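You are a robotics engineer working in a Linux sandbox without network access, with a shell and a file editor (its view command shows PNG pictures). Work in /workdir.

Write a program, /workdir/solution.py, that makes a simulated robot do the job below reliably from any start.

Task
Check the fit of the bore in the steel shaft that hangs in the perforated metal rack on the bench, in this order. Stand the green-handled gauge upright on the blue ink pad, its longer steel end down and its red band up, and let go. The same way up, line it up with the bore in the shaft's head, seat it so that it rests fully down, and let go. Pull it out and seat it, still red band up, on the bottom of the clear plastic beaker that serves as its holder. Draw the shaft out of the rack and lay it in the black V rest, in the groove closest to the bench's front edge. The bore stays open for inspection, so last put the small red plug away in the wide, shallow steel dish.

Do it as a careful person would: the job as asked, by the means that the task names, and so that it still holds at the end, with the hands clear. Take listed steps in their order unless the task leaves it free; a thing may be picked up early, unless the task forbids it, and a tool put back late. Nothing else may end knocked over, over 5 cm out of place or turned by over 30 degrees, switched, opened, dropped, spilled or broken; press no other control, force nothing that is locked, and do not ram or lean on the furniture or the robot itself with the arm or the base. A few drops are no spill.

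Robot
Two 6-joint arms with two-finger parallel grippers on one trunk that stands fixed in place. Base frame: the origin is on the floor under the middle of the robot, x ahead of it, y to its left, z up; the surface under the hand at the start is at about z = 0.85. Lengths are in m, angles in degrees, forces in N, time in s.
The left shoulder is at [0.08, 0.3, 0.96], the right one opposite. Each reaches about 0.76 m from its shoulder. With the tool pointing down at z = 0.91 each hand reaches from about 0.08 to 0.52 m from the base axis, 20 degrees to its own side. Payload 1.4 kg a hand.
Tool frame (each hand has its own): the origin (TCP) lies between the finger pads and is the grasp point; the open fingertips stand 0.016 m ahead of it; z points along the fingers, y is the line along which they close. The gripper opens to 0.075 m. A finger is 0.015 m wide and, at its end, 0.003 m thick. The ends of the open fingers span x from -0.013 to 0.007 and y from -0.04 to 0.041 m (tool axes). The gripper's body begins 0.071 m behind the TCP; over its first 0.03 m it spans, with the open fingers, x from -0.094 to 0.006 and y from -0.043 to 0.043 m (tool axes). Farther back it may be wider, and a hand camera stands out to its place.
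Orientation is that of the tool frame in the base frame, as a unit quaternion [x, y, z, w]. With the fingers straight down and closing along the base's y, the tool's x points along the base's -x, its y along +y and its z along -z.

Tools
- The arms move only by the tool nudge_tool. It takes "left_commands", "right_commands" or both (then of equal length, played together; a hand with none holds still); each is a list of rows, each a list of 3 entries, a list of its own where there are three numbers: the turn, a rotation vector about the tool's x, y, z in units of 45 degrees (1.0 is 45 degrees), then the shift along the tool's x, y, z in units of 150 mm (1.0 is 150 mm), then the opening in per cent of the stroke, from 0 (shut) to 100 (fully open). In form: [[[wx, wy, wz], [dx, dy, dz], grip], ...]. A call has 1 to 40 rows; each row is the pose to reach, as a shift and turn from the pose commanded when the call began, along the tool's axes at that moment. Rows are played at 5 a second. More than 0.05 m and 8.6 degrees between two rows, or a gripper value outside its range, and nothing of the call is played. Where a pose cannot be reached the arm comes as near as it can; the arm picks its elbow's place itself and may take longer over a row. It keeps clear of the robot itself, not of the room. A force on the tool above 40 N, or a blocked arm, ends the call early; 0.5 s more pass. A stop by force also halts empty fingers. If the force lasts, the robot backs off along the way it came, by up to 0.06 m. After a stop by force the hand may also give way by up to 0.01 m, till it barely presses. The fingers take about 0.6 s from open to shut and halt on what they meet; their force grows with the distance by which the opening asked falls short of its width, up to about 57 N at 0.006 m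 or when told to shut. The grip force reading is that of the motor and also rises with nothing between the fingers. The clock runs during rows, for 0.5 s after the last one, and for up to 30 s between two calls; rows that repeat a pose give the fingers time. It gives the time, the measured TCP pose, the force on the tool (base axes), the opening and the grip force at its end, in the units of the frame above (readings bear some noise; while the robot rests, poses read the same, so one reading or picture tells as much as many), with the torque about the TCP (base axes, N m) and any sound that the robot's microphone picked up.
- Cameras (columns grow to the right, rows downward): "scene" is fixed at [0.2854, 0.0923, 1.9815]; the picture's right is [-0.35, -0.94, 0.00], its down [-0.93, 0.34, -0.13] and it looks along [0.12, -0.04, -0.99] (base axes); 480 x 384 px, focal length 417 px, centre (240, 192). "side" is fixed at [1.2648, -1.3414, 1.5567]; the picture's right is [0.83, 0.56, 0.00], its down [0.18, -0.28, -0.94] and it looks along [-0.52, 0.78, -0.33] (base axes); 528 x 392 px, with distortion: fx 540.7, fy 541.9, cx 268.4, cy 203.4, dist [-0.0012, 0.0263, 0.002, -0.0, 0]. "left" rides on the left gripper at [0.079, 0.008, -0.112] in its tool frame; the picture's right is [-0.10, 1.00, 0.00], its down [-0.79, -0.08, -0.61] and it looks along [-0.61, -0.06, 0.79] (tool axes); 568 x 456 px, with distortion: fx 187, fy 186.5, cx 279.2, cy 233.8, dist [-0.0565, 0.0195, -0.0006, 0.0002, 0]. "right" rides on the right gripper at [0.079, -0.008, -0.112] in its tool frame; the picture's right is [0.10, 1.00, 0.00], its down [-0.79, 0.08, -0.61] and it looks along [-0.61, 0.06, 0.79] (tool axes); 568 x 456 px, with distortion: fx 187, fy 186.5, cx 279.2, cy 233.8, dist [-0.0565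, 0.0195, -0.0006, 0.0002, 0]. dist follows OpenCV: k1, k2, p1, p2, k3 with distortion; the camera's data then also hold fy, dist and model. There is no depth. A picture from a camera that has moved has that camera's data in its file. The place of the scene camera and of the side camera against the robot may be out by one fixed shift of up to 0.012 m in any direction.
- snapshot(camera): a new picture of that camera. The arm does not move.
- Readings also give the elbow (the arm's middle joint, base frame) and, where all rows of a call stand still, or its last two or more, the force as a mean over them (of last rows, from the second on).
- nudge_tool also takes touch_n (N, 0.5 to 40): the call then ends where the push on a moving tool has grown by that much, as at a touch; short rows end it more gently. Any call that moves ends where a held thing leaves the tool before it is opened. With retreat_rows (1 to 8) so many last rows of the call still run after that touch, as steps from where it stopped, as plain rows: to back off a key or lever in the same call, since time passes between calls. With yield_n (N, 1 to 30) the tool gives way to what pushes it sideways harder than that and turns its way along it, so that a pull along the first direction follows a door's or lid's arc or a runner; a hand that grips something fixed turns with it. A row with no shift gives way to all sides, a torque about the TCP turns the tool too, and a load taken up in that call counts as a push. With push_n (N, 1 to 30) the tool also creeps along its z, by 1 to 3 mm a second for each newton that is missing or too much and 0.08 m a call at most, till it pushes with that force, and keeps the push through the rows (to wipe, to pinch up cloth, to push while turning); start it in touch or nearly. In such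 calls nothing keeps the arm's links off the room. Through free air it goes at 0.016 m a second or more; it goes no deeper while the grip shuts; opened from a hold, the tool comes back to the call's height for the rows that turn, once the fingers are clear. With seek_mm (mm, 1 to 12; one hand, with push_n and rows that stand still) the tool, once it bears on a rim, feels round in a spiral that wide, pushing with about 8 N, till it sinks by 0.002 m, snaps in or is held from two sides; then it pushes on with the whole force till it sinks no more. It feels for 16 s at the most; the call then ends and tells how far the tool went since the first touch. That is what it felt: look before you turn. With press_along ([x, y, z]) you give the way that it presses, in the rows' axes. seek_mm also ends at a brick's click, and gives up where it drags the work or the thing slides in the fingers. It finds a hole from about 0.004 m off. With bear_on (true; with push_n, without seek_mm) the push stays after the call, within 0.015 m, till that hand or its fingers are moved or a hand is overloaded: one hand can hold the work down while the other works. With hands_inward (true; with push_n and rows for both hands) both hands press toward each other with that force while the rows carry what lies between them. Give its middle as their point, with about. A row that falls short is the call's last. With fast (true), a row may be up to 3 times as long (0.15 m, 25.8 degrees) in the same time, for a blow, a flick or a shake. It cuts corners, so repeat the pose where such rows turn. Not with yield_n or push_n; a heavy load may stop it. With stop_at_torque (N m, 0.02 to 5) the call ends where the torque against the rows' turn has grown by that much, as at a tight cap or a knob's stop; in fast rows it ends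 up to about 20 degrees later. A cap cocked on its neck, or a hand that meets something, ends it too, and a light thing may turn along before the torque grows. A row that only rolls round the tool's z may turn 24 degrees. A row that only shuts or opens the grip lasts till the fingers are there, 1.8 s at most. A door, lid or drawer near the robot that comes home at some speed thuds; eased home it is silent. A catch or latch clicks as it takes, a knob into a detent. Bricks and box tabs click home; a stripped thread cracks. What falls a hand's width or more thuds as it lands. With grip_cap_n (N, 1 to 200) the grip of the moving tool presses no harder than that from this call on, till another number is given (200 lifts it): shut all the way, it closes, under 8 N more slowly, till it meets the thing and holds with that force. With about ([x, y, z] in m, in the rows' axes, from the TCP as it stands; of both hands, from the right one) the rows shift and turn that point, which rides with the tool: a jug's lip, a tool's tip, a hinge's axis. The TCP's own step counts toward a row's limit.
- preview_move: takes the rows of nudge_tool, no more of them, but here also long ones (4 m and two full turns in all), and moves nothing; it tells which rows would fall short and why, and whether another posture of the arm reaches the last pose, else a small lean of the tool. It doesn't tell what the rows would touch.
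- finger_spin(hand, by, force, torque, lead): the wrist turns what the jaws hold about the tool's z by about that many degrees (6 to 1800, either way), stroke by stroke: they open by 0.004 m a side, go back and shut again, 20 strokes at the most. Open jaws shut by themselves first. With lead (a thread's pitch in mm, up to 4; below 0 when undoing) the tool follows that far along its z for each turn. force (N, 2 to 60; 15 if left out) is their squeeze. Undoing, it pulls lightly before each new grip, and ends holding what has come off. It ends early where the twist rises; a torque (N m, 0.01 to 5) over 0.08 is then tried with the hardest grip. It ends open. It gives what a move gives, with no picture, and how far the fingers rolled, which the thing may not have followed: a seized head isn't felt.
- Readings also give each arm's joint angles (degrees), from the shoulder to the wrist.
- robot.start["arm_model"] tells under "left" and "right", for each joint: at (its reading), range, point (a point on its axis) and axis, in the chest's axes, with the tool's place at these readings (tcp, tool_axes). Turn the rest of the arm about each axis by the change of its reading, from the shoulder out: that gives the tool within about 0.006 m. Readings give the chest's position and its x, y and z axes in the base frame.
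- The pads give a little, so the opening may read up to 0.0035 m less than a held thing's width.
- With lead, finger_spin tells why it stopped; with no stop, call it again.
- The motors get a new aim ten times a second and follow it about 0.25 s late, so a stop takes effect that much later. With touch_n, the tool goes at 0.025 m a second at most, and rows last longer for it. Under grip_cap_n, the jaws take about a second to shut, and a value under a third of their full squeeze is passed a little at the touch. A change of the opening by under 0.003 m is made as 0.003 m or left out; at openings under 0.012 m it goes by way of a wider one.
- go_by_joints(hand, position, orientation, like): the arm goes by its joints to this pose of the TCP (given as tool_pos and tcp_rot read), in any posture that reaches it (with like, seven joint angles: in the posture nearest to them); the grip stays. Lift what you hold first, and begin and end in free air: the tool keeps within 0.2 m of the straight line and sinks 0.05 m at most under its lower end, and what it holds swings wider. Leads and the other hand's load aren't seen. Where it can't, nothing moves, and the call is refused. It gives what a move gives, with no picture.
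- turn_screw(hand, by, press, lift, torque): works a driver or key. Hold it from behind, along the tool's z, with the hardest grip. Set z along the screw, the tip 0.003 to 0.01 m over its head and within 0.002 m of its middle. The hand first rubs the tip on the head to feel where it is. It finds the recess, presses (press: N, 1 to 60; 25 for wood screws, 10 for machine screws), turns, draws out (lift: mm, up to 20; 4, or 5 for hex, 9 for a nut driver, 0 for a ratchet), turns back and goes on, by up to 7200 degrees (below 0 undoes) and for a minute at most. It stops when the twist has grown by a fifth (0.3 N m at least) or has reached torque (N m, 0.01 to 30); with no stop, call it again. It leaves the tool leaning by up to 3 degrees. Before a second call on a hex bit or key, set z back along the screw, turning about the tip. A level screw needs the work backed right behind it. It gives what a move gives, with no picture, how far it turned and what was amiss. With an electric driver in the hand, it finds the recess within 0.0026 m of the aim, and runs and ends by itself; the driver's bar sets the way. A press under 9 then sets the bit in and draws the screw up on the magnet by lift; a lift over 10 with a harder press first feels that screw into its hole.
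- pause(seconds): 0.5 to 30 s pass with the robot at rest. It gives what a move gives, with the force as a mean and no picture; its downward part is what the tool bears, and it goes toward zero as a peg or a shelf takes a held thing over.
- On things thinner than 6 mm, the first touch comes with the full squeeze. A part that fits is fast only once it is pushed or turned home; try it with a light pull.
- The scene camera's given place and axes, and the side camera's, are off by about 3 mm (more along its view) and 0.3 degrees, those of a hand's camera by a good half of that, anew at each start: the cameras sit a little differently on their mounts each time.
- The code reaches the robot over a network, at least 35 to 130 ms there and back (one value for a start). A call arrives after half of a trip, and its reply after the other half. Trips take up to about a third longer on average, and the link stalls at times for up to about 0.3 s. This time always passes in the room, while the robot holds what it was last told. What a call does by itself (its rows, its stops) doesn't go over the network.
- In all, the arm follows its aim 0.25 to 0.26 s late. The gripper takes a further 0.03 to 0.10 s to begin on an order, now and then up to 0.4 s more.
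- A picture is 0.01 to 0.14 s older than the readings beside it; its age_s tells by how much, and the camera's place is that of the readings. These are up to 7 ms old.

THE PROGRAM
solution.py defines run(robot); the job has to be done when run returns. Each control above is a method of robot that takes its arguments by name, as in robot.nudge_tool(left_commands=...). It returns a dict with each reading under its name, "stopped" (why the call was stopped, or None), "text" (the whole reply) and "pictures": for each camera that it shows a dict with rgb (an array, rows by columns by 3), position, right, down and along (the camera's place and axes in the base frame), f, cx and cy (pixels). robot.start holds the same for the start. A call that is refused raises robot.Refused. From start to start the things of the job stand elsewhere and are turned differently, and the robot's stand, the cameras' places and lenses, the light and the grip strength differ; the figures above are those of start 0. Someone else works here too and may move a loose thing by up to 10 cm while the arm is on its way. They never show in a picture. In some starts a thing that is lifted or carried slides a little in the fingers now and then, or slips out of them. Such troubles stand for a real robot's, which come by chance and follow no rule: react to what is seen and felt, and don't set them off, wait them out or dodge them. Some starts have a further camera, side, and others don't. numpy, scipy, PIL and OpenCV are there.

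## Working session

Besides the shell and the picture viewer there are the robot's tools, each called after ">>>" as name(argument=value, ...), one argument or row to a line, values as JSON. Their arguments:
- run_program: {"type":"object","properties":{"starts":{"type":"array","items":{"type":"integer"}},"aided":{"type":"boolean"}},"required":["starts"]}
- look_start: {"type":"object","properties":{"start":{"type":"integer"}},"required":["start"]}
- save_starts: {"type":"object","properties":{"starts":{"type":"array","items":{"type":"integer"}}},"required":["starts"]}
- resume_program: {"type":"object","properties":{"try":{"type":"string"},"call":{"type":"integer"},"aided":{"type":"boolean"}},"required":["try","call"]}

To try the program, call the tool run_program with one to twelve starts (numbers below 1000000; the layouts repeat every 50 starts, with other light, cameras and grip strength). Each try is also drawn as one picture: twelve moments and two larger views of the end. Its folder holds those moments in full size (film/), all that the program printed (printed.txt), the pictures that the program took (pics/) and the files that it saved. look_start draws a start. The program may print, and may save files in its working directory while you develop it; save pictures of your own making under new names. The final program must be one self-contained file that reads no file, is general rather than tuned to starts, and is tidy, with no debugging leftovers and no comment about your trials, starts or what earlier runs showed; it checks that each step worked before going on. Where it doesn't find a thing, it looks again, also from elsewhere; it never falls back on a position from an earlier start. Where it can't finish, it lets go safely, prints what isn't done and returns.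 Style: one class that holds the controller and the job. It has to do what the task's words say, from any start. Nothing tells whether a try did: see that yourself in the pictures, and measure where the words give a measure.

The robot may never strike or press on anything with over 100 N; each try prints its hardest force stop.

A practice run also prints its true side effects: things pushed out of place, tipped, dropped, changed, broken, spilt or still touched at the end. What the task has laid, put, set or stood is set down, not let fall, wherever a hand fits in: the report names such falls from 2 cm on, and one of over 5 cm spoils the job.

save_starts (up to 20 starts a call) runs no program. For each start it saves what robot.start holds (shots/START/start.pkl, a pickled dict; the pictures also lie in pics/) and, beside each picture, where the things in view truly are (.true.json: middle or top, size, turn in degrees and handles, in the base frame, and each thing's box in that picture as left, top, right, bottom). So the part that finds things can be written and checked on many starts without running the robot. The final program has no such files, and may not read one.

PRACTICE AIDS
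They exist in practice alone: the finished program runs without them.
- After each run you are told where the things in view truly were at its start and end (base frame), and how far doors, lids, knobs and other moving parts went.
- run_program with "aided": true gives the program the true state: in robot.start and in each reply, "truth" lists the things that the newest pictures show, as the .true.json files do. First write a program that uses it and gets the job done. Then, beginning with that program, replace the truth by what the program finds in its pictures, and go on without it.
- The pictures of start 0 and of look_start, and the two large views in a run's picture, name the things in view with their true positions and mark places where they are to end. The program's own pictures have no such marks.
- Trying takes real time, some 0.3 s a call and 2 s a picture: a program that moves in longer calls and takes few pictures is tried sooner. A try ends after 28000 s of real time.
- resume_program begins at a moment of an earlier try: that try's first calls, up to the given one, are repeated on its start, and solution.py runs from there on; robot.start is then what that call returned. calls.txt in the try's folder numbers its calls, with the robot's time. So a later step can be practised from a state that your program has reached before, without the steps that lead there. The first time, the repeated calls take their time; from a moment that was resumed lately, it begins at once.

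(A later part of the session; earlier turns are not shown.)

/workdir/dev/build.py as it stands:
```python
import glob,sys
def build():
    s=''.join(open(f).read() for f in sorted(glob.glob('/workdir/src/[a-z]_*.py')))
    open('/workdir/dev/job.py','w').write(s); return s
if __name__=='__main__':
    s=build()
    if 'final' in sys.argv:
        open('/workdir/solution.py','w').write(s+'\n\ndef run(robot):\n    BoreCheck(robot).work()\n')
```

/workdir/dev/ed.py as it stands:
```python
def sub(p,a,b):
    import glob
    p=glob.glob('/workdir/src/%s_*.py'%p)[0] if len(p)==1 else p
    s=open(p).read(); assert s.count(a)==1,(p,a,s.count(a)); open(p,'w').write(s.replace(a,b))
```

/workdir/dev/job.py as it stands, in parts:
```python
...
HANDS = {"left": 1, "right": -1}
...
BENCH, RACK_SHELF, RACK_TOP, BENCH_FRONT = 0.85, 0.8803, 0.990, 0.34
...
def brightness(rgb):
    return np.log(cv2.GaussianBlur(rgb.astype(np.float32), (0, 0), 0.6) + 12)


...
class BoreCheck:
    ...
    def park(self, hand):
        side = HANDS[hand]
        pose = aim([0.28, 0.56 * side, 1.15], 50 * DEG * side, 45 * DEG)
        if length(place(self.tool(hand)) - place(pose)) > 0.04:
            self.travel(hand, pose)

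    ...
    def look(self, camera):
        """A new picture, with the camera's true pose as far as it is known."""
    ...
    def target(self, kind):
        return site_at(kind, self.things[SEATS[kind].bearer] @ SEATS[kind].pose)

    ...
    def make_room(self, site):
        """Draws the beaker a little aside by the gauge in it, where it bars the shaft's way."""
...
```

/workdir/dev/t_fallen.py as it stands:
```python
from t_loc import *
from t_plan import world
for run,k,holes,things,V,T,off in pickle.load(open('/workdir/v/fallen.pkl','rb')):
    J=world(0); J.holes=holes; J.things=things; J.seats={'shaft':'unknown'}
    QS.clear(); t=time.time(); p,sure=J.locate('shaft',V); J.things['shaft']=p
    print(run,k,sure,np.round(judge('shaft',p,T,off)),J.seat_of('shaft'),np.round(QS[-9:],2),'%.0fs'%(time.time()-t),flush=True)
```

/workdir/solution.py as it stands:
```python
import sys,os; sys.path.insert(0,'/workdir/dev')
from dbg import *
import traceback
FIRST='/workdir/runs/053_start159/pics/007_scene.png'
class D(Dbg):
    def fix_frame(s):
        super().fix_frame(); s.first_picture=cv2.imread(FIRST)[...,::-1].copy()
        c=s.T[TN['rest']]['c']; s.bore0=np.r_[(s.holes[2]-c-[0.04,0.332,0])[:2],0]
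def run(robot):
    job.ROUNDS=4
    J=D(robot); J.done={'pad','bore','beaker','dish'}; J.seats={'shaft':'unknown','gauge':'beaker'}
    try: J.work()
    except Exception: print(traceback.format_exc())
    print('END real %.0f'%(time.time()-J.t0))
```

```bash
cd /workdir; cat src/d_motion.py; cat dev/ed.py dev/drive_shaft.py
```

```text
class Setback(Exception):
    """A step went wrong; the job looks at the bench again and takes it up afresh."""


class BoreCheck:
    """The controller of both arms, and the job."""

    def __init__(self, robot):
        self.robot = robot
        self.readings = robot.start
        self.troubles = Setback, robot.Refused, ValueError, LookupError, cv2.error
        self.random = np.random.default_rng(0)
        self.holes = self.edge = self.first_picture = self.beaker_home = None
        self.scene_fix = np.eye(4)
        self.things = {}
        self.seats = {}
        self.unseen = set()
        self.done = set()
        self.setbacks = 0
        self.arms = {}
        chest = np.array(robot.start["chest position"])
        for hand, side in HANDS.items():
            arm = self.arms[hand] = Record(
                foot=shift(chest + [0.06, 0.3 * side, 0]), error=ERROR_MEAN.copy(), sightings=[],
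                bias=np.zeros(6), drag=np.zeros(6), weight=0.0, centre=np.eye(4), opening=STROKE,
                load=None, way_out=None, strain_limit=STRAIN_LIMIT)
            arm.aim, arm.command = self.read_joints(hand), self.read_pose(hand)

    # Where the arms are.

    def read_pose(self, hand):
        """The tool's pose as the motors tell it."""
        pose = shift(self.readings[hand + "_tool_pos"])
        pose[:3, :3] = Rotation.from_quat(self.readings[hand + "_tcp_rot"]).as_matrix()
        return pose

    def read_joints(self, hand):
        return solve_joints(inverse(self.arms[hand].foot) @ self.read_pose(hand))

    def pose_at(self, hand, joints, error=None):
        """The tool's true pose at these joint readings."""
        error = self.arms[hand].error if error is None else error
        return shift(error[6:9]) @ self.arms[hand].foot @ links(joints + error[:6])[-1]

    def tool(self, hand):
        return self.pose_at(hand, self.read_joints(hand))

    def joints_for(self, hand, pose):
        """The joint readings at which the tool truly has this pose."""
        arm = self.arms[hand]
        return solve_joints(inverse(shift(arm.error[6:9]) @ arm.foot) @ pose) - arm.error[:6]

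    def gap(self, hand):
        return self.readings[hand + "_finger_gap"]

    # Moving.

    def command_for(self, hand, joints, bias, drag, weight):
        """The poses to ask for, so that the soft joints come to rest at these angles.

        The drag tells, from -1 to 1, which way each joint has turned last.
        """
        frames = links(joints)
        axes = np.stack([frame[..., :3, k] for frame, k in zip(frames, (2, 1, 1, 1, 0, 2))], -2)
        centre = place(frames[-1] @ self.arms[hand].centre)
        levers = np.stack([centre - place(frame) for frame in frames[:6]], -2)
        sag = np.cross(axes, levers)[..., 2] * np.asarray(weight)[..., None] / JOINT_STIFFNESS
        lead = bias + sag + drag * (JOINT_DRAG + LOAD_DRAG * np.abs(sag))
        return self.arms[hand].foot @ links(within_range(joints + lead))[-1]

    def strain(self, hand, joints, weight):
        """How far the tool truly hangs off its command."""
        command = self.command_for(hand, joints, self.arms[hand].bias, 0, weight)
        return length(place(command) - place(self.pose_at(hand, joints)))

    def adopt_pose(self, hand):
        """Makes the arm stay where it is."""
        arm = self.arms[hand]
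        arm.aim, arm.bias, arm.drag = self.read_joints(hand), np.zeros(6), np.zeros(6)
        self.move({hand: [arm.aim]}, hops=True)

    def call(self, control, commands, **arguments):
        """Works one of the robot's controls, which leaves the hands with these commands.

        An early stop, or a hand that has lost its load, is a setback.
        """
        reply = getattr(self.robot, control)(**arguments)
        if "left_tool_pos" in reply:
            self.readings = reply
        stop = reply.get("stopped") or next((key for key in reply if "out of reach" in key), "")
        for hand, command in commands.items():
            self.arms[hand].command = self.read_pose(hand) if stop else command
            if "blocked" in stop:
                self.arms[hand].strain_limit *= 0.9
                self.arms[hand].weight *= 0.75
        if stop:
            raise Setback(f"a move ended early: {stop}")
        for hand, arm in self.arms.items():
            if arm.load and self.gap(hand) < EMPTY_GAP:
                raise Setback(f"the {arm.load.name} has left the {hand} hand")
        return reply

    def hop(self, hand, command):
        """Commands one pose outright, or by rows where the robot declines that."""
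        try:
            self.call("go_by_joints", {hand: command}, hand=hand, position=place(command).tolist(),
                      orientation=Rotation.from_matrix(command[:3, :3]).as_quat().tolist(),
                      like=list(self.readings[hand + "_joint angles"]))
        except self.robot.Refused:
            self.nudge({hand: between(self.arms[hand].command, command, 3)})

    def nudge(self, plans):
        """Commands rows of poses, and the fingers' opening, for one hand or both."""
        rows = {hand + "_commands": [[(row[:3] / (45 * DEG)).tolist(), (row[3:] / 0.15).tolist(),
                                      float(100 * self.arms[hand].opening / STROKE)]
                                     for row in untwist(inverse(self.arms[hand].command) @ poses)]
                for hand, poses in plans.items()}
        self.call("nudge_tool", {hand: poses[-1] for hand, poses in plans.items()}, **rows)

    def move(self, paths, weights=None, hops=False):
        """Plays rows of joint angles, while the weight that each hand bears changes evenly.

        Rows of nudge_tool take a large strain for a blocked arm, the sooner if the tool hardly
        moves, so there the arm hops.
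        """
        count, plans = max(map(len, paths.values())), {}
        for hand, path in paths.items():
            arm = self.arms[hand]
            if slack(np.array(path)).min() < -3 * DEG:
                raise Setback(f"the {hand} arm can't reach")
            path = within_range(np.vstack([path] + [path[-1]] * (count - len(path))))
            biases, drags = [], []
            for step in np.diff(np.vstack([arm.aim, path]), axis=0):
                arm.drag = np.clip(arm.drag + step / (0.25 * DEG), -1, 1)
                arm.bias = arm.bias * np.exp(-np.abs(step) / (15 * DEG))
                biases.append(arm.bias)
                drags.append(arm.drag)
            loads = np.linspace(arm.weight, (weights or {}).get(hand, arm.weight), count + 1)
            plans[hand] = self.command_for(hand, path, np.array(biases), np.array(drags), loads[1:])
            way = length(place(self.pose_at(hand, path[-1]) - self.pose_at(hand, arm.aim)))
            limit = arm.strain_limit * (0.55 if way < 0.01 and len(paths) == 1 else 1)
            hops = hops or self.strain(hand, path, loads[-1]).max() > limit
            arm.aim, arm.weight = path[-1], loads[-1]
        if hops:
            for row, hand in itertools.product(range(count), plans):
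                self.hop(hand, plans[hand][row])
        else:
            for first in range(0, count, 40):
                self.nudge({hand: poses[first:first + 40] for hand, poses in plans.items()})

    def pace(self, hand, path, speed):
        """Rows along a way of joint angles, eased at both ends, at a speed in m/s at most."""
        path = np.vstack([self.arms[hand].aim, path])
        marks = np.linspace(0, len(path) - 1, 12 * len(path) - 11)
        path = np.column_stack([np.interp(marks, range(len(path)), column) for column in path.T])
        poses = links(path)[-1]
        steps = untwist(inverse(poses[:-1]) @ poses[1:])
        turning = np.maximum(length(steps[:, :3]), np.abs(np.diff(path, axis=0)).max(1))
        rows = np.r_[0, np.cumsum(np.maximum(length(steps[:, 3:]) / (speed / 5),
                                             turning / min(5.5 * DEG, speed * 0.9)) + 1e-9)]
        count = int(np.ceil(rows[-1])) + (2 if rows[-1] > 2 else 0)
        ease = np.minimum(1, np.minimum(np.arange(1, count + 1), np.arange(count, 0, -1)) / 3)
        marks = np.cumsum(ease) / ease.sum() * rows[-1]
        return np.column_stack([np.interp(marks, rows, column) for column in path.T])

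    def glide(self, hand, poses, speed=0.05):
        """Takes the tool through one or more poses on straight lines."""
        poses = [self.pose_at(hand, self.arms[hand].aim), *np.reshape(poses, (-1, 4, 4))]
        path = self.joints_for(hand, np.vstack([between(first, last, 8)
                                                for first, last in zip(poses, poses[1:])]))
        self.move({hand: self.pace(hand, path, speed)})

    def bear(self, weights, rows=5):
        """Lets hands take up or give up weight, in newtons, where they are."""
        self.move({hand: [self.arms[hand].aim] * rows for hand in weights}, weights)

    def miss(self, hand):
        """How far the tool rests from where it was sent."""
        return place(self.tool(hand)) - place(self.pose_at(hand, self.arms[hand].aim))

    def settle(self, hand, across=0.0015, height=0.004, tries=6):
        """Corrects the command in free air until the tool rests where it was sent."""
        arm = self.arms[hand]
        for _ in range(tries):
            miss, joints = self.miss(hand), self.read_joints(hand)
            if length(miss[:2]) < across and abs(miss[2]) < height:
                return
            goal, arm.aim = arm.aim, joints
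            arm.bias = arm.bias + 0.6 * np.clip(goal - joints, -2 * DEG, 2 * DEG)
            self.move({hand: [goal] * 2})

    def open_to(self, hand, opening):
        """Sets the fingers' opening and gives them time."""
        self.arms[hand].opening = opening
        self.nudge({hand: np.array([self.arms[hand].command] * 3)})

    # Keeping clear.

    def obstacles(self, ignore=()):
        """The furniture, and the things that no hand holds."""
        solids = [box((-1, -2, 0), (2, 2, BENCH)), box((-1, -0.15, 0), (0.13, 0.15, 3)),
                  box((-1, -0.5, 0), (0.13, 0.5, 0.92))]
        if self.holes is None:
            return solids + [box((0.5, -2, 0), (2, 2, 1.05))]
        (front, right, _), (back, left, _) = self.holes.min(0), self.holes.max(0)
        solids += [box((front - 0.057, right - 0.06, 0), (back + 0.06, left + 0.06, RACK_TOP)),
                   box((front - 0.057, right - 0.085, 0), (back, right, BENCH + 0.012)),
                   box((front - 0.075, left + 0.07, 0), (2, 2, 0.96)),
                   box((front + 0.02, left + 0.09, 0), (2, 2, 1.5)),
                   box((front + 0.18, -2, 0), (2, right, 1.0))]
        held = [arm.load.name for arm in self.arms.values() if arm.load]
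        for name, pose in self.things.items():
            if name not in held and name not in ignore:
                solids += solids_of(name, pose)
        return solids

    def balls(self, hand, joints, gap, load=None):
        arm = self.arms[hand]
        if load:
            load = balls_of(load.name, inverse(load.grip))
        centres, radii = arm_balls(joints + arm.error[:6], gap, load)
        return centres + place(arm.foot) + arm.error[6:9], radii

    def resting_balls(self, hand, laden=False):
        """The balls that cover an arm where it is now."""
        load = self.arms[hand].load if laden else None
        return self.balls(hand, self.read_joints(hand), self.gap(hand), load)

    def clearance(self, hand, joints, gap, solids, load=None, other=True):
        """The room that an arm has at each set of joint angles.

        The fingertips need less, and the beaker, which tips at a touch, needs twice as much.
        """
        centres, radii = self.balls(hand, joints, gap, load)
        beaker = solids_of("beaker", self.things["beaker"]) if "beaker" in self.things else []
        room = np.minimum(distance_to(solids, centres), (distance_to(beaker, centres) + radii) / 2)
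        if other:
            others = self.resting_balls(OTHER[hand], other == "laden")
            room = np.minimum(room, apart(centres, *others))
        return ((room - radii) / np.clip(radii / 0.009, 0.3, 1)).min(-1)

    def route(self, hand, goal):
        """Joint angles that lead round all obstacles to the goal.

        The room has to grow on the way from either end: at once, or else after some grace.
        """
        arm, solids = self.arms[hand], self.obstacles()

        def room(joints):
            return self.clearance(hand, joints, self.gap(hand), solids, arm.load, "laden")

        ends = np.array([arm.aim, goal])
        at_ends = room(ends) - 0.003

        def free(joints):
            way = np.maximum(np.abs(joints[:, None] - ends).max(-1) - grace, 0)
            return room(joints) > np.minimum((at_ends + 0.06 * way).min(1), 0.025)

        for grace, scatter in itertools.product((0.0, 0.15, 0.4, 0.8), (0.2, 0.35, 0.5)):
            share = np.clip(self.random.uniform(-0.3, 1.3, (120, 1)), 0, 1)
            nodes = ends[0] + share * (ends[1] - ends[0]) + scatter * self.random.random((120, 1)) \
                * (self.random.standard_normal((120, 6)) * 0.7 + [0, -1, -0.7, 0.7, 0, 0])
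            nodes = nodes[slack(nodes) > 0]
            nodes = np.vstack([ends, nodes[free(nodes)]])
            spans = length((nodes[:, None] - nodes) * [1, 1, 0.8, 0.5, 0.4, 0.25])
            queue, reached = [(0.0, 0.0, (0,))], set()
            while queue:
                _, cost, path = heapq.heappop(queue)
                if path[-1] in reached:
                    continue
                if len(path) > 1:
                    first, last = nodes[list(path[-2:])]
                    count = 2 + int(np.abs(last - first).max() / (1.5 * DEG))
                    if not free(np.linspace(first, last, count)).all():
                        continue
                if path[-1] == 1:
                    return nodes[list(path[1:])]
                reached.add(path[-1])
                for node in set(range(len(nodes))) - reached:
                    further = cost + spans[path[-1], node] + 0.05
                    heapq.heappush(queue, (further + spans[node, 1], further, path + (node,)))
        raise Setback(f"the {hand} arm has no free way")

    def travel(self, hand, pose):
        """Takes the tool to a pose by a free way."""
        speed = 0.1 if self.arms[hand].load else 0.16
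        self.move({hand: self.pace(hand, self.route(hand, self.joints_for(hand, pose)), speed)})

    def park(self, hand):
        side = HANDS[hand]
        pose = aim([0.28, 0.56 * side, 1.15], 50 * DEG * side, 45 * DEG)
        if length(place(self.tool(hand)) - place(pose)) > 0.04:
            self.travel(hand, pose)

    # Looking.

    def look(self, camera):
        """A new picture, with the camera's true pose as far as it is known."""
        view = new_view(self.call("snapshot", {}, camera=camera)["pictures"][camera])
        view.camera = camera
        if camera in HANDS:
            view.joints = self.read_joints(camera)
            view.mount = inverse(self.arms[camera].foot @ links(view.joints)[-1]) @ view.pose
            view.pose = self.arms[camera].mount = view.mount
            for side in (1, -1):
                finger = (FINGER_HULL + [0, self.gap(camera) / 2, 0]) * [1, side, 1]
                cv2.fillConvexPoly(view.free, cv2.convexHull(
                    project(view, finger).astype(np.int32)), 0)
            view.free[int(project(view, np.array(BODY_EDGE))[1]):] = 0
            view.pose = self.camera_pose(view, self.arms[camera].error)
        else:
            view.pose, view.first = self.scene_fix @ view.pose, self.first_picture
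        for hand in set(HANDS) - {camera}:
            centres, radii = self.resting_balls(hand)
            for centre, radius in zip(centres, radii):
                pixels = project(view, centre + 1.25 * radius * SPHERE)
                if np.abs(pixels).max() < 9999:
                    cv2.fillConvexPoly(view.free, cv2.convexHull(pixels.astype(np.int32)), 0)
        for hand, arm in self.arms.items():
            if arm.load:
                self.things[arm.load.name] = self.tool(hand) @ inverse(arm.load.grip)
        return view

    def camera_pose(self, view, error):
        return self.pose_at(view.camera, view.joints, error) @ view.mount @ twist(error[9:])

    def sight(self, view):
        """Fixes a hand's view on the rack's holes and calibrates that arm with it."""
        arm = self.arms[view.camera]
        spread = np.r_[[DEG] * 3, [0.004] * 3] * (3.0, 1.5, 0.7)[min(len(arm.sightings), 2)]
        pivot = place(self.pose_at(view.camera, view.joints))
        pose, quality = sight_rack(view, self.holes, pivot, spread)
        if quality < 0.3:
            return False
        view.pose = pose
        arm.sightings = arm.sightings[-7:] + [
            Record(camera=view.camera, joints=view.joints, mount=view.mount, pose=pose)]

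        def misses(error):
            return np.concatenate(
                [untwist(inverse(seen.pose) @ self.camera_pose(seen, error)) / SIGHTING_SPREAD
                 for seen in arm.sightings] + [(error - ERROR_MEAN) / ERROR_SPREAD])
        arm.error = least_squares(misses, arm.error, x_scale=ERROR_SPREAD, loss="soft_l1",
                                  f_scale=2).x
        return True
def sub(p,a,b):
    import glob
    p=glob.glob('/workdir/src/%s_*.py'%p)[0] if len(p)==1 else p
    s=open(p).read(); assert s.count(a)==1,(p,a,s.count(a)); open(p,'w').write(s.replace(a,b))
import sys,os; sys.path.insert(0,'/workdir/dev')
from dbg import *
import traceback
FIRST='/workdir/runs/041_start97/pics/007_scene.png'
class D(Dbg):
    def fix_frame(s):
        super().fix_frame(); s.first_picture=cv2.imread(FIRST)[...,::-1].copy()
        c=s.T[TN['rest']]['c']; s.bore0=np.r_[(s.holes[2]-c-[0.04,0.332,0])[:2],0]
def run(robot):
    job.ROUNDS=4
    J=D(robot); J.done={'pad','bore','beaker','dish'}; J.seats={'shaft':'unknown','gauge':'beaker'}
    try: J.work()
    except Exception: print(traceback.format_exc())
    print('END real %.0f'%(time.time()-J.t0))
```

```bash
cd /workdir; cat src/b_things.py; sed -n 1,130p src/a_geometry.py
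```

```text
# The bench and the rack; the bench's front edge is measured from the first row of holes.
BENCH, RACK_SHELF, RACK_TOP, BENCH_FRONT = 0.85, 0.8803, 0.990, 0.34
RACK_GRID, HOLE_PITCH, RACK_MARGIN = (4, 6), (0.084, 0.0794), np.array([0.0557, 0.0596, 0.0])
HOLE_RADIUS, SLOT_HALF = 0.02175, 0.0136

# Round things, section by section: (bottom, top, radius at the bottom, radius at the top).
SHAPES = {
    "gauge": [(0.0, 0.0015, 0.012, 0.0137), (0.0015, 0.029, 0.0137, 0.0137),
              (0.029, 0.041, 0.0055, 0.0055), (0.041, 0.114, 0.0094, 0.0094),
              (0.114, 0.1232, 0.0065, 0.0065), (0.1232, 0.137, 0.0137, 0.0137)],
    "shaft": [(0.0, 0.027, 0.0075, 0.0075), (0.028, 0.049, 0.0122, 0.0122),
              (0.047, 0.086, 0.009, 0.009), (0.084, 0.126, 0.0157, 0.0157),
              (0.1245, 0.132, 0.0197, 0.0197), (0.132, 0.137, 0.0235, 0.0235),
              (0.137, 0.177, 0.0215, 0.0215), (0.177, 0.1795, 0.0215, 0.0195)],
    "plug": [(0.0, 0.017, 0.013, 0.013), (0.017, 0.020, 0.017, 0.017),
             (0.020, 0.034, 0.006, 0.006)],
    "beaker": [(0.001, 0.084, 0.027, 0.032)],
    "dish": [(0.0, 0.040, 0.066, 0.0725)],
}

# How things can rest on a level surface, about the point under their middle, how the gauge can
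# lean in the beaker, and how the shaft lies with its thin end propped up.
POSTURES = {"gauge": [lift(0.0137) @ turn("y", -90 * DEG) @ lift(-0.0685),
                      turn("y", 180 * DEG) @ lift(-0.137), np.eye(4)],
            "shaft": [lift(0.0188) @ turn("y", -83.7 * DEG) @ lift(-0.09)],
            "plug": [lift(0.0166) @ turn("y", -77 * DEG) @ lift(-0.017), np.eye(4)]}
LEANING = shift([-0.009, 0, 0.005]) @ turn("y", 20 * DEG)
PROPPED = lift(0.034) @ turn("y", -100 * DEG) @ lift(-0.09)
BORE_MOUTH = [(0.177, 0.014), (0.1795, 0.016)]
PAD_SIZE, PAD_TOP = (0.106, 0.067), 0.014

# The V rest, from the middle of its front groove: each row's y, and its height over the bench.
REST_ROWS, BLOCK_THICKNESS = ((0.054, 0.043), (-0.063, 0.030)), 0.022
GROOVE_PITCH, GROOVE_DEPTH = 0.06, 0.022

# How things look: which sections have which kind of edges, and spots (x, y, z, weight) that
# have a shade or, with a weight below zero, lack it.
OUTLINES = {"gauge": {"green": [3], "all": [0, 1, 2, 5]}, "shaft": {"all": range(8)},
            "plug": {"red": range(3)}, "beaker": {"faint": [0]}, "dish": {"all": [0]}}
SPOTS = {
    "gauge": {"green": [(0, 0, z, 2) for z in (0.05, 0.064, 0.078, 0.092, 0.106)],
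              "red": [(0, 0, 0.1185, 4)]},
    "plug": {"red": [(x, y, 0.016, 2) for x in (-0.007, 0.007) for y in (-0.007, 0.007)]},
    "pad": {"blue": [(x, y, PAD_TOP, 2) for x in (-0.038, 0, 0.038) for y in (-0.02, 0.02)]
            + [(x, y, PAD_TOP, -2) for x, y in ((0.07, 0), (-0.07, 0), (0, 0.05), (0, -0.05))]},
    "rest": {"dark": [(x, y, z, w) for x in np.arange(-0.015, 0.14, 0.03) for y, z, w in
                      [(y, height / 2, 2) for y, height in REST_ROWS] + [(-0.004, 0.004, -1)]]},
}
SHAFT_SPOTS = {"new": [(0, 0, z, 2) for z in np.arange(0.008, 0.18, 0.015)]
               + [(0, y, z, 2) for y in (-0.014, 0.014) for z in (0.14, 0.17)]}

# Where things may be held: the place along the axis, the width there, and a cost.
HOLDS = {"gauge": [(0.055, 0.018, 0.3), (0.07, 0.018, 0.0), (0.085, 0.018, 0.0),
                   (0.1, 0.018, 0.3), (0.1305, 0.0274, 0.6)],
         "shaft": [(0.096, 0.032, 0.4), (0.103, 0.032, 0.2), (0.157, 0.043, 0.5),
                   (0.164, 0.043, 0.7)],
         "plug": [(0.0185, 0.034, 0.0), (0.029, 0.012, 1.5)]}
BACK_OFF = 0.055

# What it costs to stop so far short of a hold (more for a heavy thing, which may then swing in
# the fingers), and the steps of lean and spin between grips.
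SHORT_GRIPS = {-0.004: 0.0, 0.0: 0.1, 0.004: 0.35, 0.008: 1.1, 0.011: 5.0}
GRIP_STEPS = {"gauge": (10, 7.5), "shaft": (10, 7.5), "plug": (4, 2.5)}

# The gauge's way into the bore: its foot's place toward the robot and over the mouth, its lean.
BORE_ENTRY = [(-0.004, 0.008, 7), (-0.004, 0.0, 7), (-0.0035, -0.0005, 7), (0.003, -0.001, 7),
              (0.002, -0.002, 0)]

# What things weigh in newtons, and where along their axis.
WEIGHTS = {"gauge": (2.6, 0.06), "shaft": (9.0, 0.117), "plug": (0.0, 0.015)}

# How well a thing's model has to fit for the thing to count as seen.
CERTAINTY = {"pad": 0.35, "beaker": 0.27, "dish": 0.3, "rest": 0.3, "shaft": 0.19, "gauge": 0.3,
             "plug": 0.4}

# Where things are sought: the corners of the area, and the levels on which they may have landed.
WORK_AREA = np.array([(0.3, -0.65), (0.85, 0.55)])
LEVELS = BENCH + 0.004, BENCH + 0.022, RACK_TOP

# Rounds of the search for a fallen shaft: how many poses go on, and what changed spots count.
HOMING_ROUNDS = (10, 16), (8, 16), (6, 12), (5, 8), (4, 8), (3, 4), (2, 4), (1, 4)

# How far a thing may have moved in the fingers, in degrees and millimetres by the tool's axes.
SLID, LEANED, TURNED = (0, 0, 0, 5, 3, 4), (1, 2, 1, 5, 3, 4), (2, 12, 2, 12, 5, 10)

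# Where things rest: what bears them, their pose on it, how far they may be off that (across, in
# height, in tilt), how far they rise to come clear, and how much wider the fingers open there.
SEATS = {
    "bench": Record(bearer=None, rise=0.04, spare=0.034),
    "pad": Record(bearer="pad", pose=lift(PAD_TOP), room=(0.022, 0.012, 16), rise=0.03, spare=0.04),
    "bore": Record(bearer="shaft", pose=lift(0.141), room=(0.01, 0.008, 16), rise=0.052,
                   spare=0.04),
    "beaker": Record(bearer="beaker", pose=lift(0.004), room=(0.022, 0.012, 28), rise=0.096,
                     spare=0.04),
    "rest": Record(bearer="rest", pose=shift([0, 0.094, 0.0385]) @ turn("x", np.pi / 2),
                   room=(0.02, 0.009, 16), rise=0.045, spare=0.016),
    "dish": Record(bearer="dish", pose=lift(0.014), room=(0.06, 0.04, 181), rise=0.045,
                   spare=0.02),
}
STEPS = [("gauge", "pad", "stand the gauge on the ink pad"),
         ("gauge", "bore", "seat the gauge in the shaft's bore"),
         ("gauge", "beaker", "seat the gauge in the beaker"),
         ("shaft", "rest", "lay the shaft in the V rest's front groove"),
         ("plug", "dish", "put the plug in the dish")]
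ROUNDS = 12


def middle_of(name, pose):
    """A frame square to the base in the middle of a thing."""
    return shift(place(pose @ lift(SHAPES[name][-1][1] / 2 if name in SHAPES else 0)))


def resting_spread(name, pose):
    """How far a resting thing may be off its known pose, in degrees and millimetres."""
    lying = abs(pose[2, 2]) < 0.5
    return 0, 0, 3 * (lying or name == "pad"), 4, 4, 1 * lying


def solids_of(name, pose):
    """The obstacles that stand for a thing."""
    if name == "pad":
        tin = box((-0.056, -0.037, 0), (0.056, 0.037, PAD_TOP + 0.002))
        tin.inward = tin.inward @ inverse(pose)
        return [tin]
    if name == "rest":
        low, high = place(pose) - [0.03, 0.011, 0], place(pose) + [0.15, 0.011, 0]
        return [box(low + [-0.004, -0.09, 0], high + [0, 0.07, 0.004])] + [
            box(low + [0, y, 0], high + [0, y, height]) for y, height in REST_ROWS]
    return [tube(pose, max(radii), bottom, top, min(radii) - 0.003 if len(SHAPES[name]) == 1
                 else None) for bottom, top, *radii in SHAPES[name]]


def balls_of(name, pose):
    """Balls (x, y, z, radius) that cover a thing."""
    balls = np.array([(0, 0, z, radius + 0.002) for bottom, top, radius, _ in SHAPES[name]
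                      for z in np.linspace(bottom, top, 3 + int((top - bottom) / 0.02))[1:-1]])
    return np.c_[carry(pose, balls[:, :3]), balls[:, 3]]


def grips_of(name):
    """Tool poses in a thing's frame at which the fingers meet just the section that they hold."""
    leans = np.arange(-30, 211, GRIP_STEPS[name][0]) * DEG
    index, lean, short = combinations(range(len(HOLDS[name])), leans, list(SHORT_GRIPS))
    height, width, cost = np.array(HOLDS[name])[index].T
    poses = (lift(height) @ aim([0, 0, 0], 0, lean) @ shift([0.003, 0, 0]) @ lift(-short))
    good = np.ones(len(poses), bool)
    for bottom, top, radius, _ in SHAPES[name]:
        across, along = combinations(np.linspace(-1, 1, 7), np.linspace(bottom, top, 12))
        chord = np.sqrt(np.maximum(radius ** 2 - width ** 2 / 4, 0))
        points = np.stack(np.broadcast_arrays(np.outer(chord, across), 0, along), -1)
        x, _, z = np.moveaxis(carry(inverse(poses), points), -1, 0)
        on_finger = (z < 0.019) & (x < 0.01) & (x > np.minimum(z, 0) - 0.018)
        good &= ~(on_finger.any(1) & (radius > width / 2 + 0.0015))
    cost = cost + np.array([SHORT_GRIPS[key] for key in short]) * max(WEIGHTS[name][0] / 3, 1)
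    return Record(poses=poses[good], width=width[good], cost=cost[good], height=height[good],
                  lean=lean[good], held=np.zeros(good.sum(), bool))


def site_at(kind, pose, cost=0.0):
    """A place where a thing rests, with the thing's poses on the way out."""
    seat = SEATS[kind]
    return Record(kind=kind, bearer=seat.bearer, spare=seat.spare, cost=cost,
                  path=lift(np.linspace(0, seat.rise, 3)) @ pose)


def stance_of(hand, site, grips, stances, index):
    """One out of a list of the ways in which a hand can serve a site."""
    number = stances.number[index]
    return Record(hand=hand, site=site, hold=stances.holds[index], gap=stances.gap[index],
                  width=grips.width[number], lean=grips.lean[number])


def rack_sites(pose, shoulder):
    """Ways to draw the shaft from the rack: up, then leaning more or less toward a shoulder."""
    hole = np.r_[place(pose)[:2], RACK_TOP]
    toward = shift(hole) @ turn("z", np.arctan2(*(shoulder - hole)[1::-1]))
    rises, shares = np.array([0, 0.03, 0.06, 0.09, 0.12, 0.148]), np.array([0, 0, 0.5, 1, 1, 1])
    return [Record(kind="rack", bearer=None, spare=0.04, cost=(lean / 20) ** 2,
                   path=toward @ turn("y", shares * lean * DEG) @ lift(rises) @ inverse(toward)
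                   @ pose) for lean in (0, 10, 18, 26)]
"""Plug-gauge check of a shaft's bore with a two-armed robot.

The rack's grid of holes serves as the measuring frame: the fixed camera and both arms are
calibrated on it, things are found by fitting their outlines to the pictures, and grips and
paths are chosen by testing reach and clearance.  Poses are 4 x 4 matrices in metres; a
thing's frame has its origin in the middle of its foot and z along its axis.
"""
import heapq
import itertools
from types import SimpleNamespace as Record

import cv2
import numpy as np
from scipy.optimize import least_squares
from scipy.spatial.transform import Rotation

DEG = np.pi / 180
HANDS = {"left": 1, "right": -1}
OTHER = {"left": "right", "right": "left"}

# The arm: link offsets, joint ranges, and how far each joint trails its command.
SHOULDER, UPPER_ARM, FOREARM, WRIST = 0.02, 0.264, (-0.06, 0.0, 0.245), 0.074
TOOL = (0.044, 0.0, 0.1663)
ELBOW_STRAIGHT = np.arctan2(-FOREARM[0], FOREARM[2])
JOINT_LOW = np.array([-110, -70, 22, -88, -88, -118]) * DEG
JOINT_HIGH = np.array([110, 118, 165, 88, 88, 118]) * DEG
JOINT_DRAG = np.array([0.2, 0.55, 0.35, 0.35, 0.2, 0.2]) * DEG
JOINT_STIFFNESS = np.array([80.0, 80.0, 80.0, 10.0, 10.0, 10.0])
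LOAD_DRAG = np.array([0.0, 0.15, 0.18, 0.07, 0.07, 0.07])
STRAIN_LIMIT = 0.068
STROKE, EMPTY_GAP = 0.075, 0.004

# An arm's errors: six joint zeros, the shift of its foot, the turn and shift of its camera.
ERROR_MEAN = np.r_[np.array([0, 0.5, 0, 1.5, 0, 0]) * DEG, np.zeros(9)]
ERROR_SPREAD = np.r_[np.array([0.6, 0.6, 0.7, 3, 2.5, 4]) * DEG, 0.012, 0.012, 0.004,
                     [0.15 * DEG] * 3, [0.0015] * 3]
SCENE_SPREAD = np.r_[[0.3 * DEG] * 3, [0.006] * 3]
SPREAD_UNITS = np.r_[[DEG] * 3, [0.001] * 3]
SIGHTING_SPREAD = np.r_[[0.25 * DEG] * 3, [0.001] * 3]

# Where a hand stops to calibrate: reach, height, then swing, yaw, pitch and roll in degrees.
CALIBRATION_STOPS = [(0.52, 1.14, 12, -35, 30, -60), (0.58, 1.12, 0, 0, 20, 0),
                     (0.47, 1.13, -12, 25, 42, 60), (0.32, 1.08, 20, -45, 52, 0)]

# Where a thing may change hands, wait or be put down, with x counted from the bench's front
# edge, and what changing hands or putting it down costs against an awkward grip.
HANDOVER_POINTS = [(0.15, 0.0, 1.08), (0.13, 0.1, 1.06), (0.13, -0.1, 1.06), (0.1, 0.0, 1.02),
                   (0.07, 0.0, 1.1)]
WAITING_POINTS = [(x, y, 1.08) for x in (0.06, 0.12, 0.17) for y in (0.56, 0.62)]
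FREE_SPOTS = np.arange(0.07, 0.26, 0.03), np.arange(-15, 16) * 0.03
HANDOVER_COST, DETOUR_COST = 2.5, 14.0

# From what cost on the way to the V rest counts as barred, and how far the beaker then yields.
CRAMPED_COST, BEAKER_SHIFT = 10.0, 0.036

# What the gripper hides from its camera: a finger's corners and the edge of the body.
FINGER_HULL = np.array([(0.009, -0.002, 0.018), (0.009, 0.005, 0.018), (-0.012, -0.002, 0.018),
                        (0.009, -0.002, -0.075), (0.009, 0.024, -0.075),
                        (-0.09, -0.002, -0.071), (-0.09, 0.024, -0.071)])
BODY_EDGE = (0.006, 0.0, -0.064)

# Balls (x, y, z, radius) that cover a finger, from its inner face outward, and the hand.
FINGER_BALLS = np.array(
    [(x, r * 0.7, z, r) for z, r, xs in [(0.0135, 0.0025, (0.004, -0.007)),
                                         (0.000, 0.004, (0.003, -0.011)),
                                         (-0.016, 0.006, (0.001, -0.021)),
                                         (-0.036, 0.009, (-0.002, -0.020, -0.038)),
                                         (-0.062, 0.016, (-0.008, -0.036, -0.064))] for x in xs])
HAND_BALLS = np.array(
    [(x, y, -0.084, 0.018) for x in (-0.012, -0.044, -0.077) for y in (-0.03, 0.03)]
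    + [(-0.044, 0, -0.118, 0.036), (-0.044, 0, -0.166, 0.04), (0.086, 0, -0.123, 0.022)]
    + [(x, 0, -0.127, 0.011) for x in (0.01, 0.032, 0.054)])
SPHERE = np.array([np.divide(corner, np.linalg.norm(corner))
                   for corner in itertools.product((-1, 0, 1), repeat=3) if any(corner)])


def shift(offset):
    """Poses that shift by the given vectors."""
    offset = np.asarray(offset, float)
    pose = np.tile(np.eye(4), offset.shape[:-1] + (1, 1))
    pose[..., :3, 3] = offset
    return pose


def turn(axis, angle):
    """Poses that turn about the axis "x", "y" or "z"."""
    angle = np.asarray(angle, float)
    i, j = {"x": (1, 2), "y": (2, 0), "z": (0, 1)}[axis]
    pose = np.tile(np.eye(4), angle.shape + (1, 1))
    pose[..., i, i] = pose[..., j, j] = np.cos(angle)
    pose[..., j, i] = np.sin(angle)
    pose[..., i, j] = -np.sin(angle)
    return pose


def twist(six):
    """Poses from a rotation vector followed by a shift."""
    six = np.asarray(six, float)
    pose = shift(six[..., 3:])
    turns = Rotation.from_rotvec(six[..., :3].reshape(-1, 3)).as_matrix()
    pose[..., :3, :3] = turns.reshape(six.shape[:-1] + (3, 3))
    return pose


def untwist(pose):
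    """The rotation vectors and shifts of poses."""
    turns = Rotation.from_matrix(pose[..., :3, :3].reshape(-1, 3, 3)).as_rotvec()
    return np.concatenate([turns.reshape(pose.shape[:-2] + (3,)), pose[..., :3, 3]], -1)


def inverse(pose):
    return np.linalg.inv(pose)


def place(pose):
    return pose[..., :3, 3]


def axis_of(pose):
    return pose[..., :3, 2]


def carry(pose, points):
    """Points (..., n, 3) given in the frames of poses (..., 4, 4), in the outer frame."""
    return points @ np.swapaxes(pose[..., :3, :3], -1, -2) + pose[..., None, :3, 3]


def length(vector):
    return np.linalg.norm(vector, axis=-1)
```

```bash
cd /workdir/dev; cat > e1.py <<'EOF'
from ed import sub
sub('g','''            self.make_room(self.target(kind))
        for _ in range(7):''','''            self.make_room(self.target(kind))
        if self.seats[name] == "rack":
            self.note_scene()
        for _ in range(7):''')
sub('e','''        self.edge, self.first_picture = holes[0, 0] - BENCH_FRONT, view.rgb
''','''        self.edge, self.earlier_scene = holes[0, 0] - BENCH_FRONT, view.rgb

    def note_scene(self):
        """Keeps a picture of the bench, against which a fallen shaft would stand out as new."""
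        for hand in HANDS:
            self.park(hand)
        self.earlier_scene = self.look("scene").rgb
''')
sub('d','self.holes = self.edge = self.first_picture = self.beaker_home = None','self.holes = self.edge = self.earlier_scene = self.beaker_home = None')
sub('d','view.pose, view.first = self.scene_fix @ view.pose, self.first_picture','view.pose, view.earlier = self.scene_fix @ view.pose, self.earlier_scene')
sub('c','image -= brightness(view.first)','image -= brightness(view.earlier)')
EOF
python e1.py; grep -n "first_picture\|view.first\|\.first\b" ../src/*.py *.py | grep -v "^final_\|^job.py\|^e[0-9].py" | head -20; cat t_loc3.py | head -50; cat t_loc7.py | head -40
```

```text
drive_shaft.py:7:        super().fix_frame(); s.first_picture=cv2.imread(FIRST)[...,::-1].copy()
t_loc3.py:10:    if not hasattr(V[0],'first'): V[0].first=first(run)
t_loc4.py:5:J,V,T,off=load(run,call,ns); J.seats[name]='unknown'; V[0].first=first(run)
t_loc5.py:9:    J,V,T,off=load(run,call,ns); J.seats['shaft']='unknown'; V[0].first=first(run)
t_loc6.py:9:    J,V,T,off=load(run,call,ns); J.seats['shaft']='unknown'; V[0].first=first(run)
t_loc6.py:17:    v.first=np.where(m[...,None]>0,v.rgb,v.first)
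t_loc7.py:5:    J,V,T,off=load(run,call,ns); J.seats['gauge']='beaker'; V[0].first=first(run)
t_loc8.py:7:    J,V,T,off=load(run,call,ns); J.seats['shaft']='unknown'; V[0].first=first(run)
from t_loc import *
FIRST={'045_start90':'/workdir/runs/041_start90/pics/007_scene.png'}
def first(run):
    if run in FIRST: return cv2.imread(FIRST[run])[...,::-1].copy()
    return loadview(glob.glob('/workdir/runs/%s/v000_*.pkl'%run)[0]).rgb
if __name__=='__main__':
  C=pickle.load(open('/workdir/v/loc_cases.pkl','rb'))
  for run,call,ns,name in eval('C'+sys.argv[1]):
    J,V,T,off=load(run,call,ns); J.seats[name]='unknown'
    if not hasattr(V[0],'first'): V[0].first=first(run)
    if run in FIRST:
        J.things.pop('shaft',None); J.things.pop('gauge',None)
        for n in ('pad','beaker','dish','rest'):
            if n not in J.things: J.things[n]=J.locate(n,V)[0]
    QS.clear(); t=time.time(); p,sure=J.locate(name,V); J.things[name]=p
    print(run,call,name,sure,np.round(judge(name,p,T,off)),J.seat_of(name),np.sort(QS)[::-1][:5].round(2),'%.0fs'%(time.time()-t),flush=True)
from t_loc3 import *
FIRST['046_start90']=FIRST['047_start90']=FIRST['045_start90']
for run,k in (('047_start90',0),('047_start90',1),('046_start90',0),('045_start90',0),('045_start90',1)):
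    call,ns=surveys(run)[k]
    J,V,T,off=load(run,call,ns); J.seats['gauge']='beaker'; V[0].first=first(run)
    J.things.pop('shaft',None); J.things.pop('gauge',None)
    for n in ('pad','beaker','dish','rest'):
        if n not in J.things: J.things[n]=J.locate(n,V)[0]
    QS.clear(); t=time.time(); p,sure=J.locate('gauge',V); J.things['gauge']=p
    print(run,k,sure,np.round(judge('gauge',p,T,off)),J.seat_of('gauge'),np.sort(QS)[::-1][:5].round(2),'%.0fs'%(time.time()-t),flush=True)
```

```bash
cd /workdir/dev; export OMP_NUM_THREADS=1; sed -i 's/\.first=/.earlier=/g; s/v\.first\b/v.earlier/g; s/hasattr(V\[0\],.first.)/hasattr(V[0],"earlier")/' t_loc*.py t_fallen.py; sed -i 's/s.first_picture=/s.earlier_scene=/' drive_shaft.py; grep -n "first" t_fallen.py dbg.py t_loc.py | head; python build.py; cat t_loc.py; timeout 550 python t_loc7.py
```

```text
from show import *
import glob,re,os,__main__
class Refused(Exception): pass
__main__.Refused=Refused
def surveys(run):
    L=open('/workdir/runs/%s/log.txt'%run,errors='ignore').read().split('\n'); out=[]; call=0
    for i,l in enumerate(L):
        if '> survey' in l:
            ns=[]; call=0
            for x in L[i+1:]:
                if ' locate ' in x or '> recover' in x: break
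                m=re.search(r'#(\d+) look (\d+)',x)
                if m: ns.append(int(m.group(2))); call=call or int(m.group(1))
            if ns: out.append((call,ns))
    return out
def load(run,call,ns):
    d='/workdir/runs/%s/'%run
    V=[loadview(glob.glob(d+'v%03d_*.pkl'%n)[0]) for n in ns]; V=[v for v in V if v.holes is not None]
    class R: start=V[0].read; Refused=KeyError
    J=BoreCheck(R); J.holes=V[0].holes; J.edge=J.holes[0,0]-BENCH_FRONT; J.things=V[0].things
    ms=[f for f in sorted(glob.glob(d+'s*_recover.pkl')) if int(os.path.basename(f)[1:4])<call]
    J.seats=pickle.load(open(ms[-1],'rb'))[0]['seats']
    T=V[-1].T; g=T.get('black V rest front groove_top'); off=np.r_[(J.holes[2]-g['c']-[0.04,0.332,0])[:2],0] if g else np.zeros(3)
    return J,V,T,off
def judge(name,pose,T,off):
    t=T[TN[name]]; e=place(pose@lift(MID[name]))-t['c']-off; tilt=np.arccos(np.clip(pose[2,2],-1,1))/DEG
    a=abs(tilt-t['tilt'])
    if name=='shaft' and 'bore' in T:
        u=T['bore']['c']-t['c']; a=np.arccos(np.clip(u@axis_of(pose)/length(u),-1,1))/DEG
    return length(e)*1e3,a
def cases(runs):
    for run in runs:
        for call,ns in surveys(run)[(0 if os.path.exists('/workdir/runs/%s/resumed'%run) else 1):]: yield run,call,ns
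if __name__=='__main__':
    C=[]
    for r in sorted(glob.glob('/workdir/runs/0[3-9]*_start*')):
        run=os.path.basename(r)
        if run[:3]<sys.argv[1] or not os.path.exists(r+'/log.txt'): continue
        for _,call,ns in cases([run]):
            v=loadview(glob.glob(r+'/v%03d_*.pkl'%ns[-1])[0]); held=[l.name for l in v.loads.values() if l]
            for name in('gauge','shaft','plug'):
                t=v.T.get(TN[name])
                if t is None or name in held: continue
                z=t['c'][2]; tl=t['tilt']
                usual={'gauge':tl<5 and min(abs(z-0.922),abs(z-0.932),abs(z-1.067))<0.003,'shaft':(tl<3 and abs(z-.948)<.003) or (abs(tl-90)<2 and abs(z-.888)<.002),'plug':tl<5}[name]
                if not usual: C.append((run,call,ns,name)); print(run,call,len(ns),name,t['c'],tl)
    pickle.dump(C,open('/workdir/v/loc_cases.pkl','wb'))
047_start90 0 True [2. 1.] beaker [0.44 0.22 0.21 0.11 0.11] 4s
047_start90 1 True [2. 0.] beaker [0.45 0.45 0.3  0.21 0.17] 4s
046_start90 0 True [2. 1.] beaker [0.42 0.24 0.24 0.12 0.11] 3s
045_start90 0 True [2. 1.] beaker [0.43 0.23 0.22 0.1  0.09] 4s
045_start90 1 True [2. 1.] beaker [0.47 0.45 0.18 0.12 0.12] 5s
```

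```bash
cd /workdir/dev; export OMP_NUM_THREADS=1; timeout 570 python t_loc3.py '[:]' 2>&1 | cut -c1-120
```

```text
031_start12 184 gauge False [2. 0.] bench [0.44 0.35 0.29 0.26 0.25] 14s
031_start12 207 gauge False [2. 1.] bench [0.42 0.41 0.39 0.36 0.25] 14s
031_start12 230 gauge False [1. 0.] bench [0.4  0.3  0.3  0.26 0.26] 16s
031_start5 43 gauge True [1. 0.] bench [0.47 0.47 0.47 0.46 0.46] 15s
032_start12 125 gauge False [1. 0.] bench [0.41 0.28 0.27 0.24 0.23] 15s
032_start12 152 gauge True [1. 1.] bench [0.48 0.47 0.37 0.34 0.32] 17s
032_start12 182 gauge True [1. 1.] bench [0.42 0.41 0.32 0.28 0.24] 17s
032_start12 212 gauge True [1. 1.] bench [0.45 0.44 0.35 0.33 0.3 ] 17s
032_start20 47 gauge True [1. 0.] bench [0.46 0.46 0.46 0.44 0.31] 15s
032_start20 88 gauge True [1. 0.] bench [0.44 0.44 0.44 0.44 0.43] 15s
032_start5 41 gauge True [1. 0.] bench [0.49 0.49 0.49 0.34 0.34] 12s
033_start1 48 gauge True [1. 0.] bench [0.46 0.46 0.46 0.46 0.45] 14s
033_start1 182 gauge True [1. 0.] bench [0.46 0.46 0.45 0.45 0.45] 13s
033_start15 36 gauge True [1. 0.] bench [0.44 0.44 0.44 0.36 0.36] 14s
033_start4 37 gauge True [1. 0.] bench [0.46 0.46 0.46 0.35 0.35] 14s
033_start4 73 gauge True [1. 0.] bench [0.48 0.48 0.48 0.48 0.48] 15s
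036_start10 36 gauge True [1. 0.] bench [0.49 0.49 0.49 0.49 0.49] 19s
036_start10 79 gauge True [1. 0.] bench [0.49 0.49 0.49 0.38 0.37] 12s
036_start11 35 gauge True [0. 0.] bench [0.5  0.5  0.5  0.49 0.49] 15s
036_start16 39 gauge True [1. 0.] bench [0.48 0.48 0.48 0.48 0.48] 16s
036_start18 40 gauge True [1. 0.] bench [0.48 0.48 0.48 0.47 0.47] 12s
036_start19 47 gauge False [2. 0.] bench [0.44 0.44 0.41 0.38 0.38] 15s
036_start19 119 gauge False [1133.   71.] bench [0.19 0.18 0.17 0.17 0.16] 12s
036_start19 154 gauge False [1290.   78.] bench [0.22 0.16 0.16 0.15 0.14] 13s
036_start19 192 gauge False [1380.   73.] bench [0.3  0.25 0.22 0.19 0.18] 10s
036_start19 225 gauge False [1450.    3.] bench [0.21 0.17 0.15 0.15 0.15] 14s
036_start22 36 gauge True [1. 0.] bench [0.47 0.47 0.47 0.46 0.36] 15s
037_start15 37 gauge True [0. 0.] bench [0.47 0.47 0.47 0.47 0.47] 15s
037_start25 47 gauge False [1. 1.] bench [0.49 0.48 0.48 0.47 0.37] 15s
040_start28 42 gauge True [1. 0.] bench [0.48 0.48 0.48 0.48 0.38] 13s
040_start29 33 gauge True [1. 0.] bench [0.48 0.48 0.48 0.48 0.44] 14s
040_start36 33 gauge True [1. 0.] bench [0.47 0.47 0.47 0.37 0.36] 14s
040_start39 44 gauge True [1. 0.] bench [0.46 0.46 0.46 0.46 0.46] 13s
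042_start97 38 gauge True [1. 0.] bench [0.46 0.46 0.46 0.46 0.45] 15s
045_start90 6 gauge True [2. 1.] beaker [0.43 0.23 0.22 0.16 0.16] 12s
045_start90 6 shaft False [2. 1.] bench [0.47 0.47 0.47 0.45 0.45] 30s
045_start90 49 gauge True [2. 1.] beaker [0.47 0.47 0.46 0.45 0.34] 14s
```

```bash
cd /workdir/dev; sed "s#041_start97#053_start159#" drive_shaft.py > ../solution.py; ls ../runs/053_start159/pics | grep scene | tr '\n' ' '; cat t_far.py
```

```text
000_scene.json 000_scene.png 007_scene.json 007_scene.png 008_scene.json 008_scene.png 051_scene.json 051_scene.png 095_scene.json 095_scene.png 105_scene.json 105_scene.png 188_scene.json 188_scene.png 212_scene.json 212_scene.png 226_scene.json 226_scene.png 306_scene.json 306_scene.png 348_scene.json 348_scene.png 384_scene.json 384_scene.png 422_scene.json 422_scene.png 466_scene.json 466_scene.png 503_scene.json 503_scene.png 549_scene.json 549_scene.png 589_scene.json 589_scene.png 629_scene.json 629_scene.png 673_scene.json 673_scene.png from t_plan import *
seen={}
for s in range(50):
    c=tuple(np.round(start(s)[1][TN['rest']]['c'][:2],2)); seen.setdefault(c,s)
def cases(J):
    seat=J.target('rest').path[0]; mid=place(seat@lift(0.09))
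    def at(dx,dy,dz,yaw): return shift(mid+[dx,dy,dz])@turn('z',yaw*DEG)@shift(-mid)@seat
    return {'g2':at(.06,0,0,0),'g3':at(.12,0,0,0),'d120':at(.07,.014,.011,-14),'d159':at(.115,.035,.008,32),'d159b':at(.115,.035,.008,-32),'d12':at(.03,0,0.002,27)}
if __name__=='__main__':
  for c,s in sorted(seen.items()):
    if c[1] not in (-0.3,-0.2) and c!=(0.66,-0.25): continue
    J=world(s); J.things['gauge']=J.target('beaker').path[0]; J.now='shaft'
    for k,p in cases(J).items():
        J.things['shaft']=p; J.seats['shaft']='bench'; cst,P=J.plan('shaft',[J.target('rest')])
        print(s,float(c[0]),float(c[1]),k,'c%.1f'%cst,' | '.join(desc(J,x) for x in P) if P else 'NONE',flush=True)
```

>>> resume_program(
  try="053_start159",
  call=273,
  aided=true,
)

```text
start 159: the program ran to its end; ended at 1064 s after 303 calls; force stops 0; side effects: none; picture: runs/060_start159/film.png
truly, at the start (base frame, m): green plug gauge middle [0.447, -0.02, 0.863], turned -90.0 degrees; ink pad top [0.443, -0.251, 0.864], turned 163.0 degrees; shaft bore at A4 top [0.65, 0.032, 0.999], turned -90.0 degrees; beaker top [0.534, -0.093, 0.854], turned 13.0 degrees; steel shaft middle [0.65, 0.032, 0.948], turned -16.0 degrees; black V rest front groove top [0.61, -0.3, 0.868], turned -90.0 degrees; red bore plug middle [0.402, 0.082, 0.867], turned -136.0 degrees; steel parts dish middle [0.482, 0.347, 0.871], turned 91.0 degrees; ink pad middle [0.433, -0.286, 0.858], turned 163.0 degrees; right bench drawer middle [0.483, -0.429, 0.74], slid to 0.0 (shut 0.0, open 0.34); plastic beaker middle [0.534, -0.093, 0.893], turned 13.0 degrees; left bench drawer middle [0.483, 0.47, 0.74], slid to 0.0 (shut 0.0, open 0.34); leak tester start button middle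 [0.61, 0.528, 0.886], slid to -0.0 (shut 0.0, open 0.004); leak tester power switch middle [0.607, 0.577, 0.879], turned to 0.0 degrees (shut 0.0, open 90.0); route card middle [0.66, -0.65, 0.85], turned -86.0 degrees
truly, at the end (base frame, m): green plug gauge middle [0.534, -0.09, 0.922], turned -175.0 degrees; ink pad top [0.443, -0.251, 0.864], turned 163.0 degrees; shaft bore at A4 top [0.528, -0.403, 0.875], turned 121.0 degrees; beaker top [0.534, -0.093, 0.854], turned 13.0 degrees; steel shaft middle [0.485, -0.43, 0.869], turned 134.0 degrees; black V rest front groove top [0.61, -0.3, 0.868], turned -90.0 degrees; red bore plug middle [0.402, 0.082, 0.867], turned -136.0 degrees; steel parts dish middle [0.482, 0.347, 0.871], turned 91.0 degrees; ink pad middle [0.433, -0.286, 0.858], turned 163.0 degrees
truly, parts that move: right bench drawer slides from 0 (shut) to 340 (open) mm: 0 at the start, 0 to 0 on the way, 0 at the end; left bench drawer slides from 0 (shut) to 340 (open) mm: 0 at the start, 0 to 0 on the way, 0 at the end; leak tester start button slides from 0 (shut) to 4 (open) mm: -0 at the start, -0 to -0 on the way, -0 at the end; leak tester power switch turns from 0 (shut) to 90 (open) degrees: 0 at the start, 0 to 0 on the way, 0 at the end; clamp wedge bolt slides from 0 (shut) to 72 (open) mm: 0 at the start, 0 to 0 on the way, 0 at the end; red sealing clamp turns from 0 (shut) to 100 (open) degrees: 100 at the start, 100 to 100 on the way, 100 at the end
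```

```bash
cd /workdir/dev; cat lg; cat ../runs/060_start159/printed.txt | tail -20 | cut -c1-200; ./lg 060_start159 'Setback|> (take|set_down|line_up|hand_over|give_up|survey)|plan|locate shaft' 60 | cut -c1-200
```

```text
#!/bin/bash
# lg RUN 'from-regex' [n] : moves thinned
sed -n "/$2/,\$p" /workdir/runs/$1/log.txt | grep -v "^  File\|^    [a-z~^]\|^   #[0-9]* look\|^ *[~^]*$" | sed 's/  */ /g; s/\[ /[/g; s/ \]/]/g; s/ dq \[[^]]*\]//' | cut -c1-170 | head -${3:-80}
```

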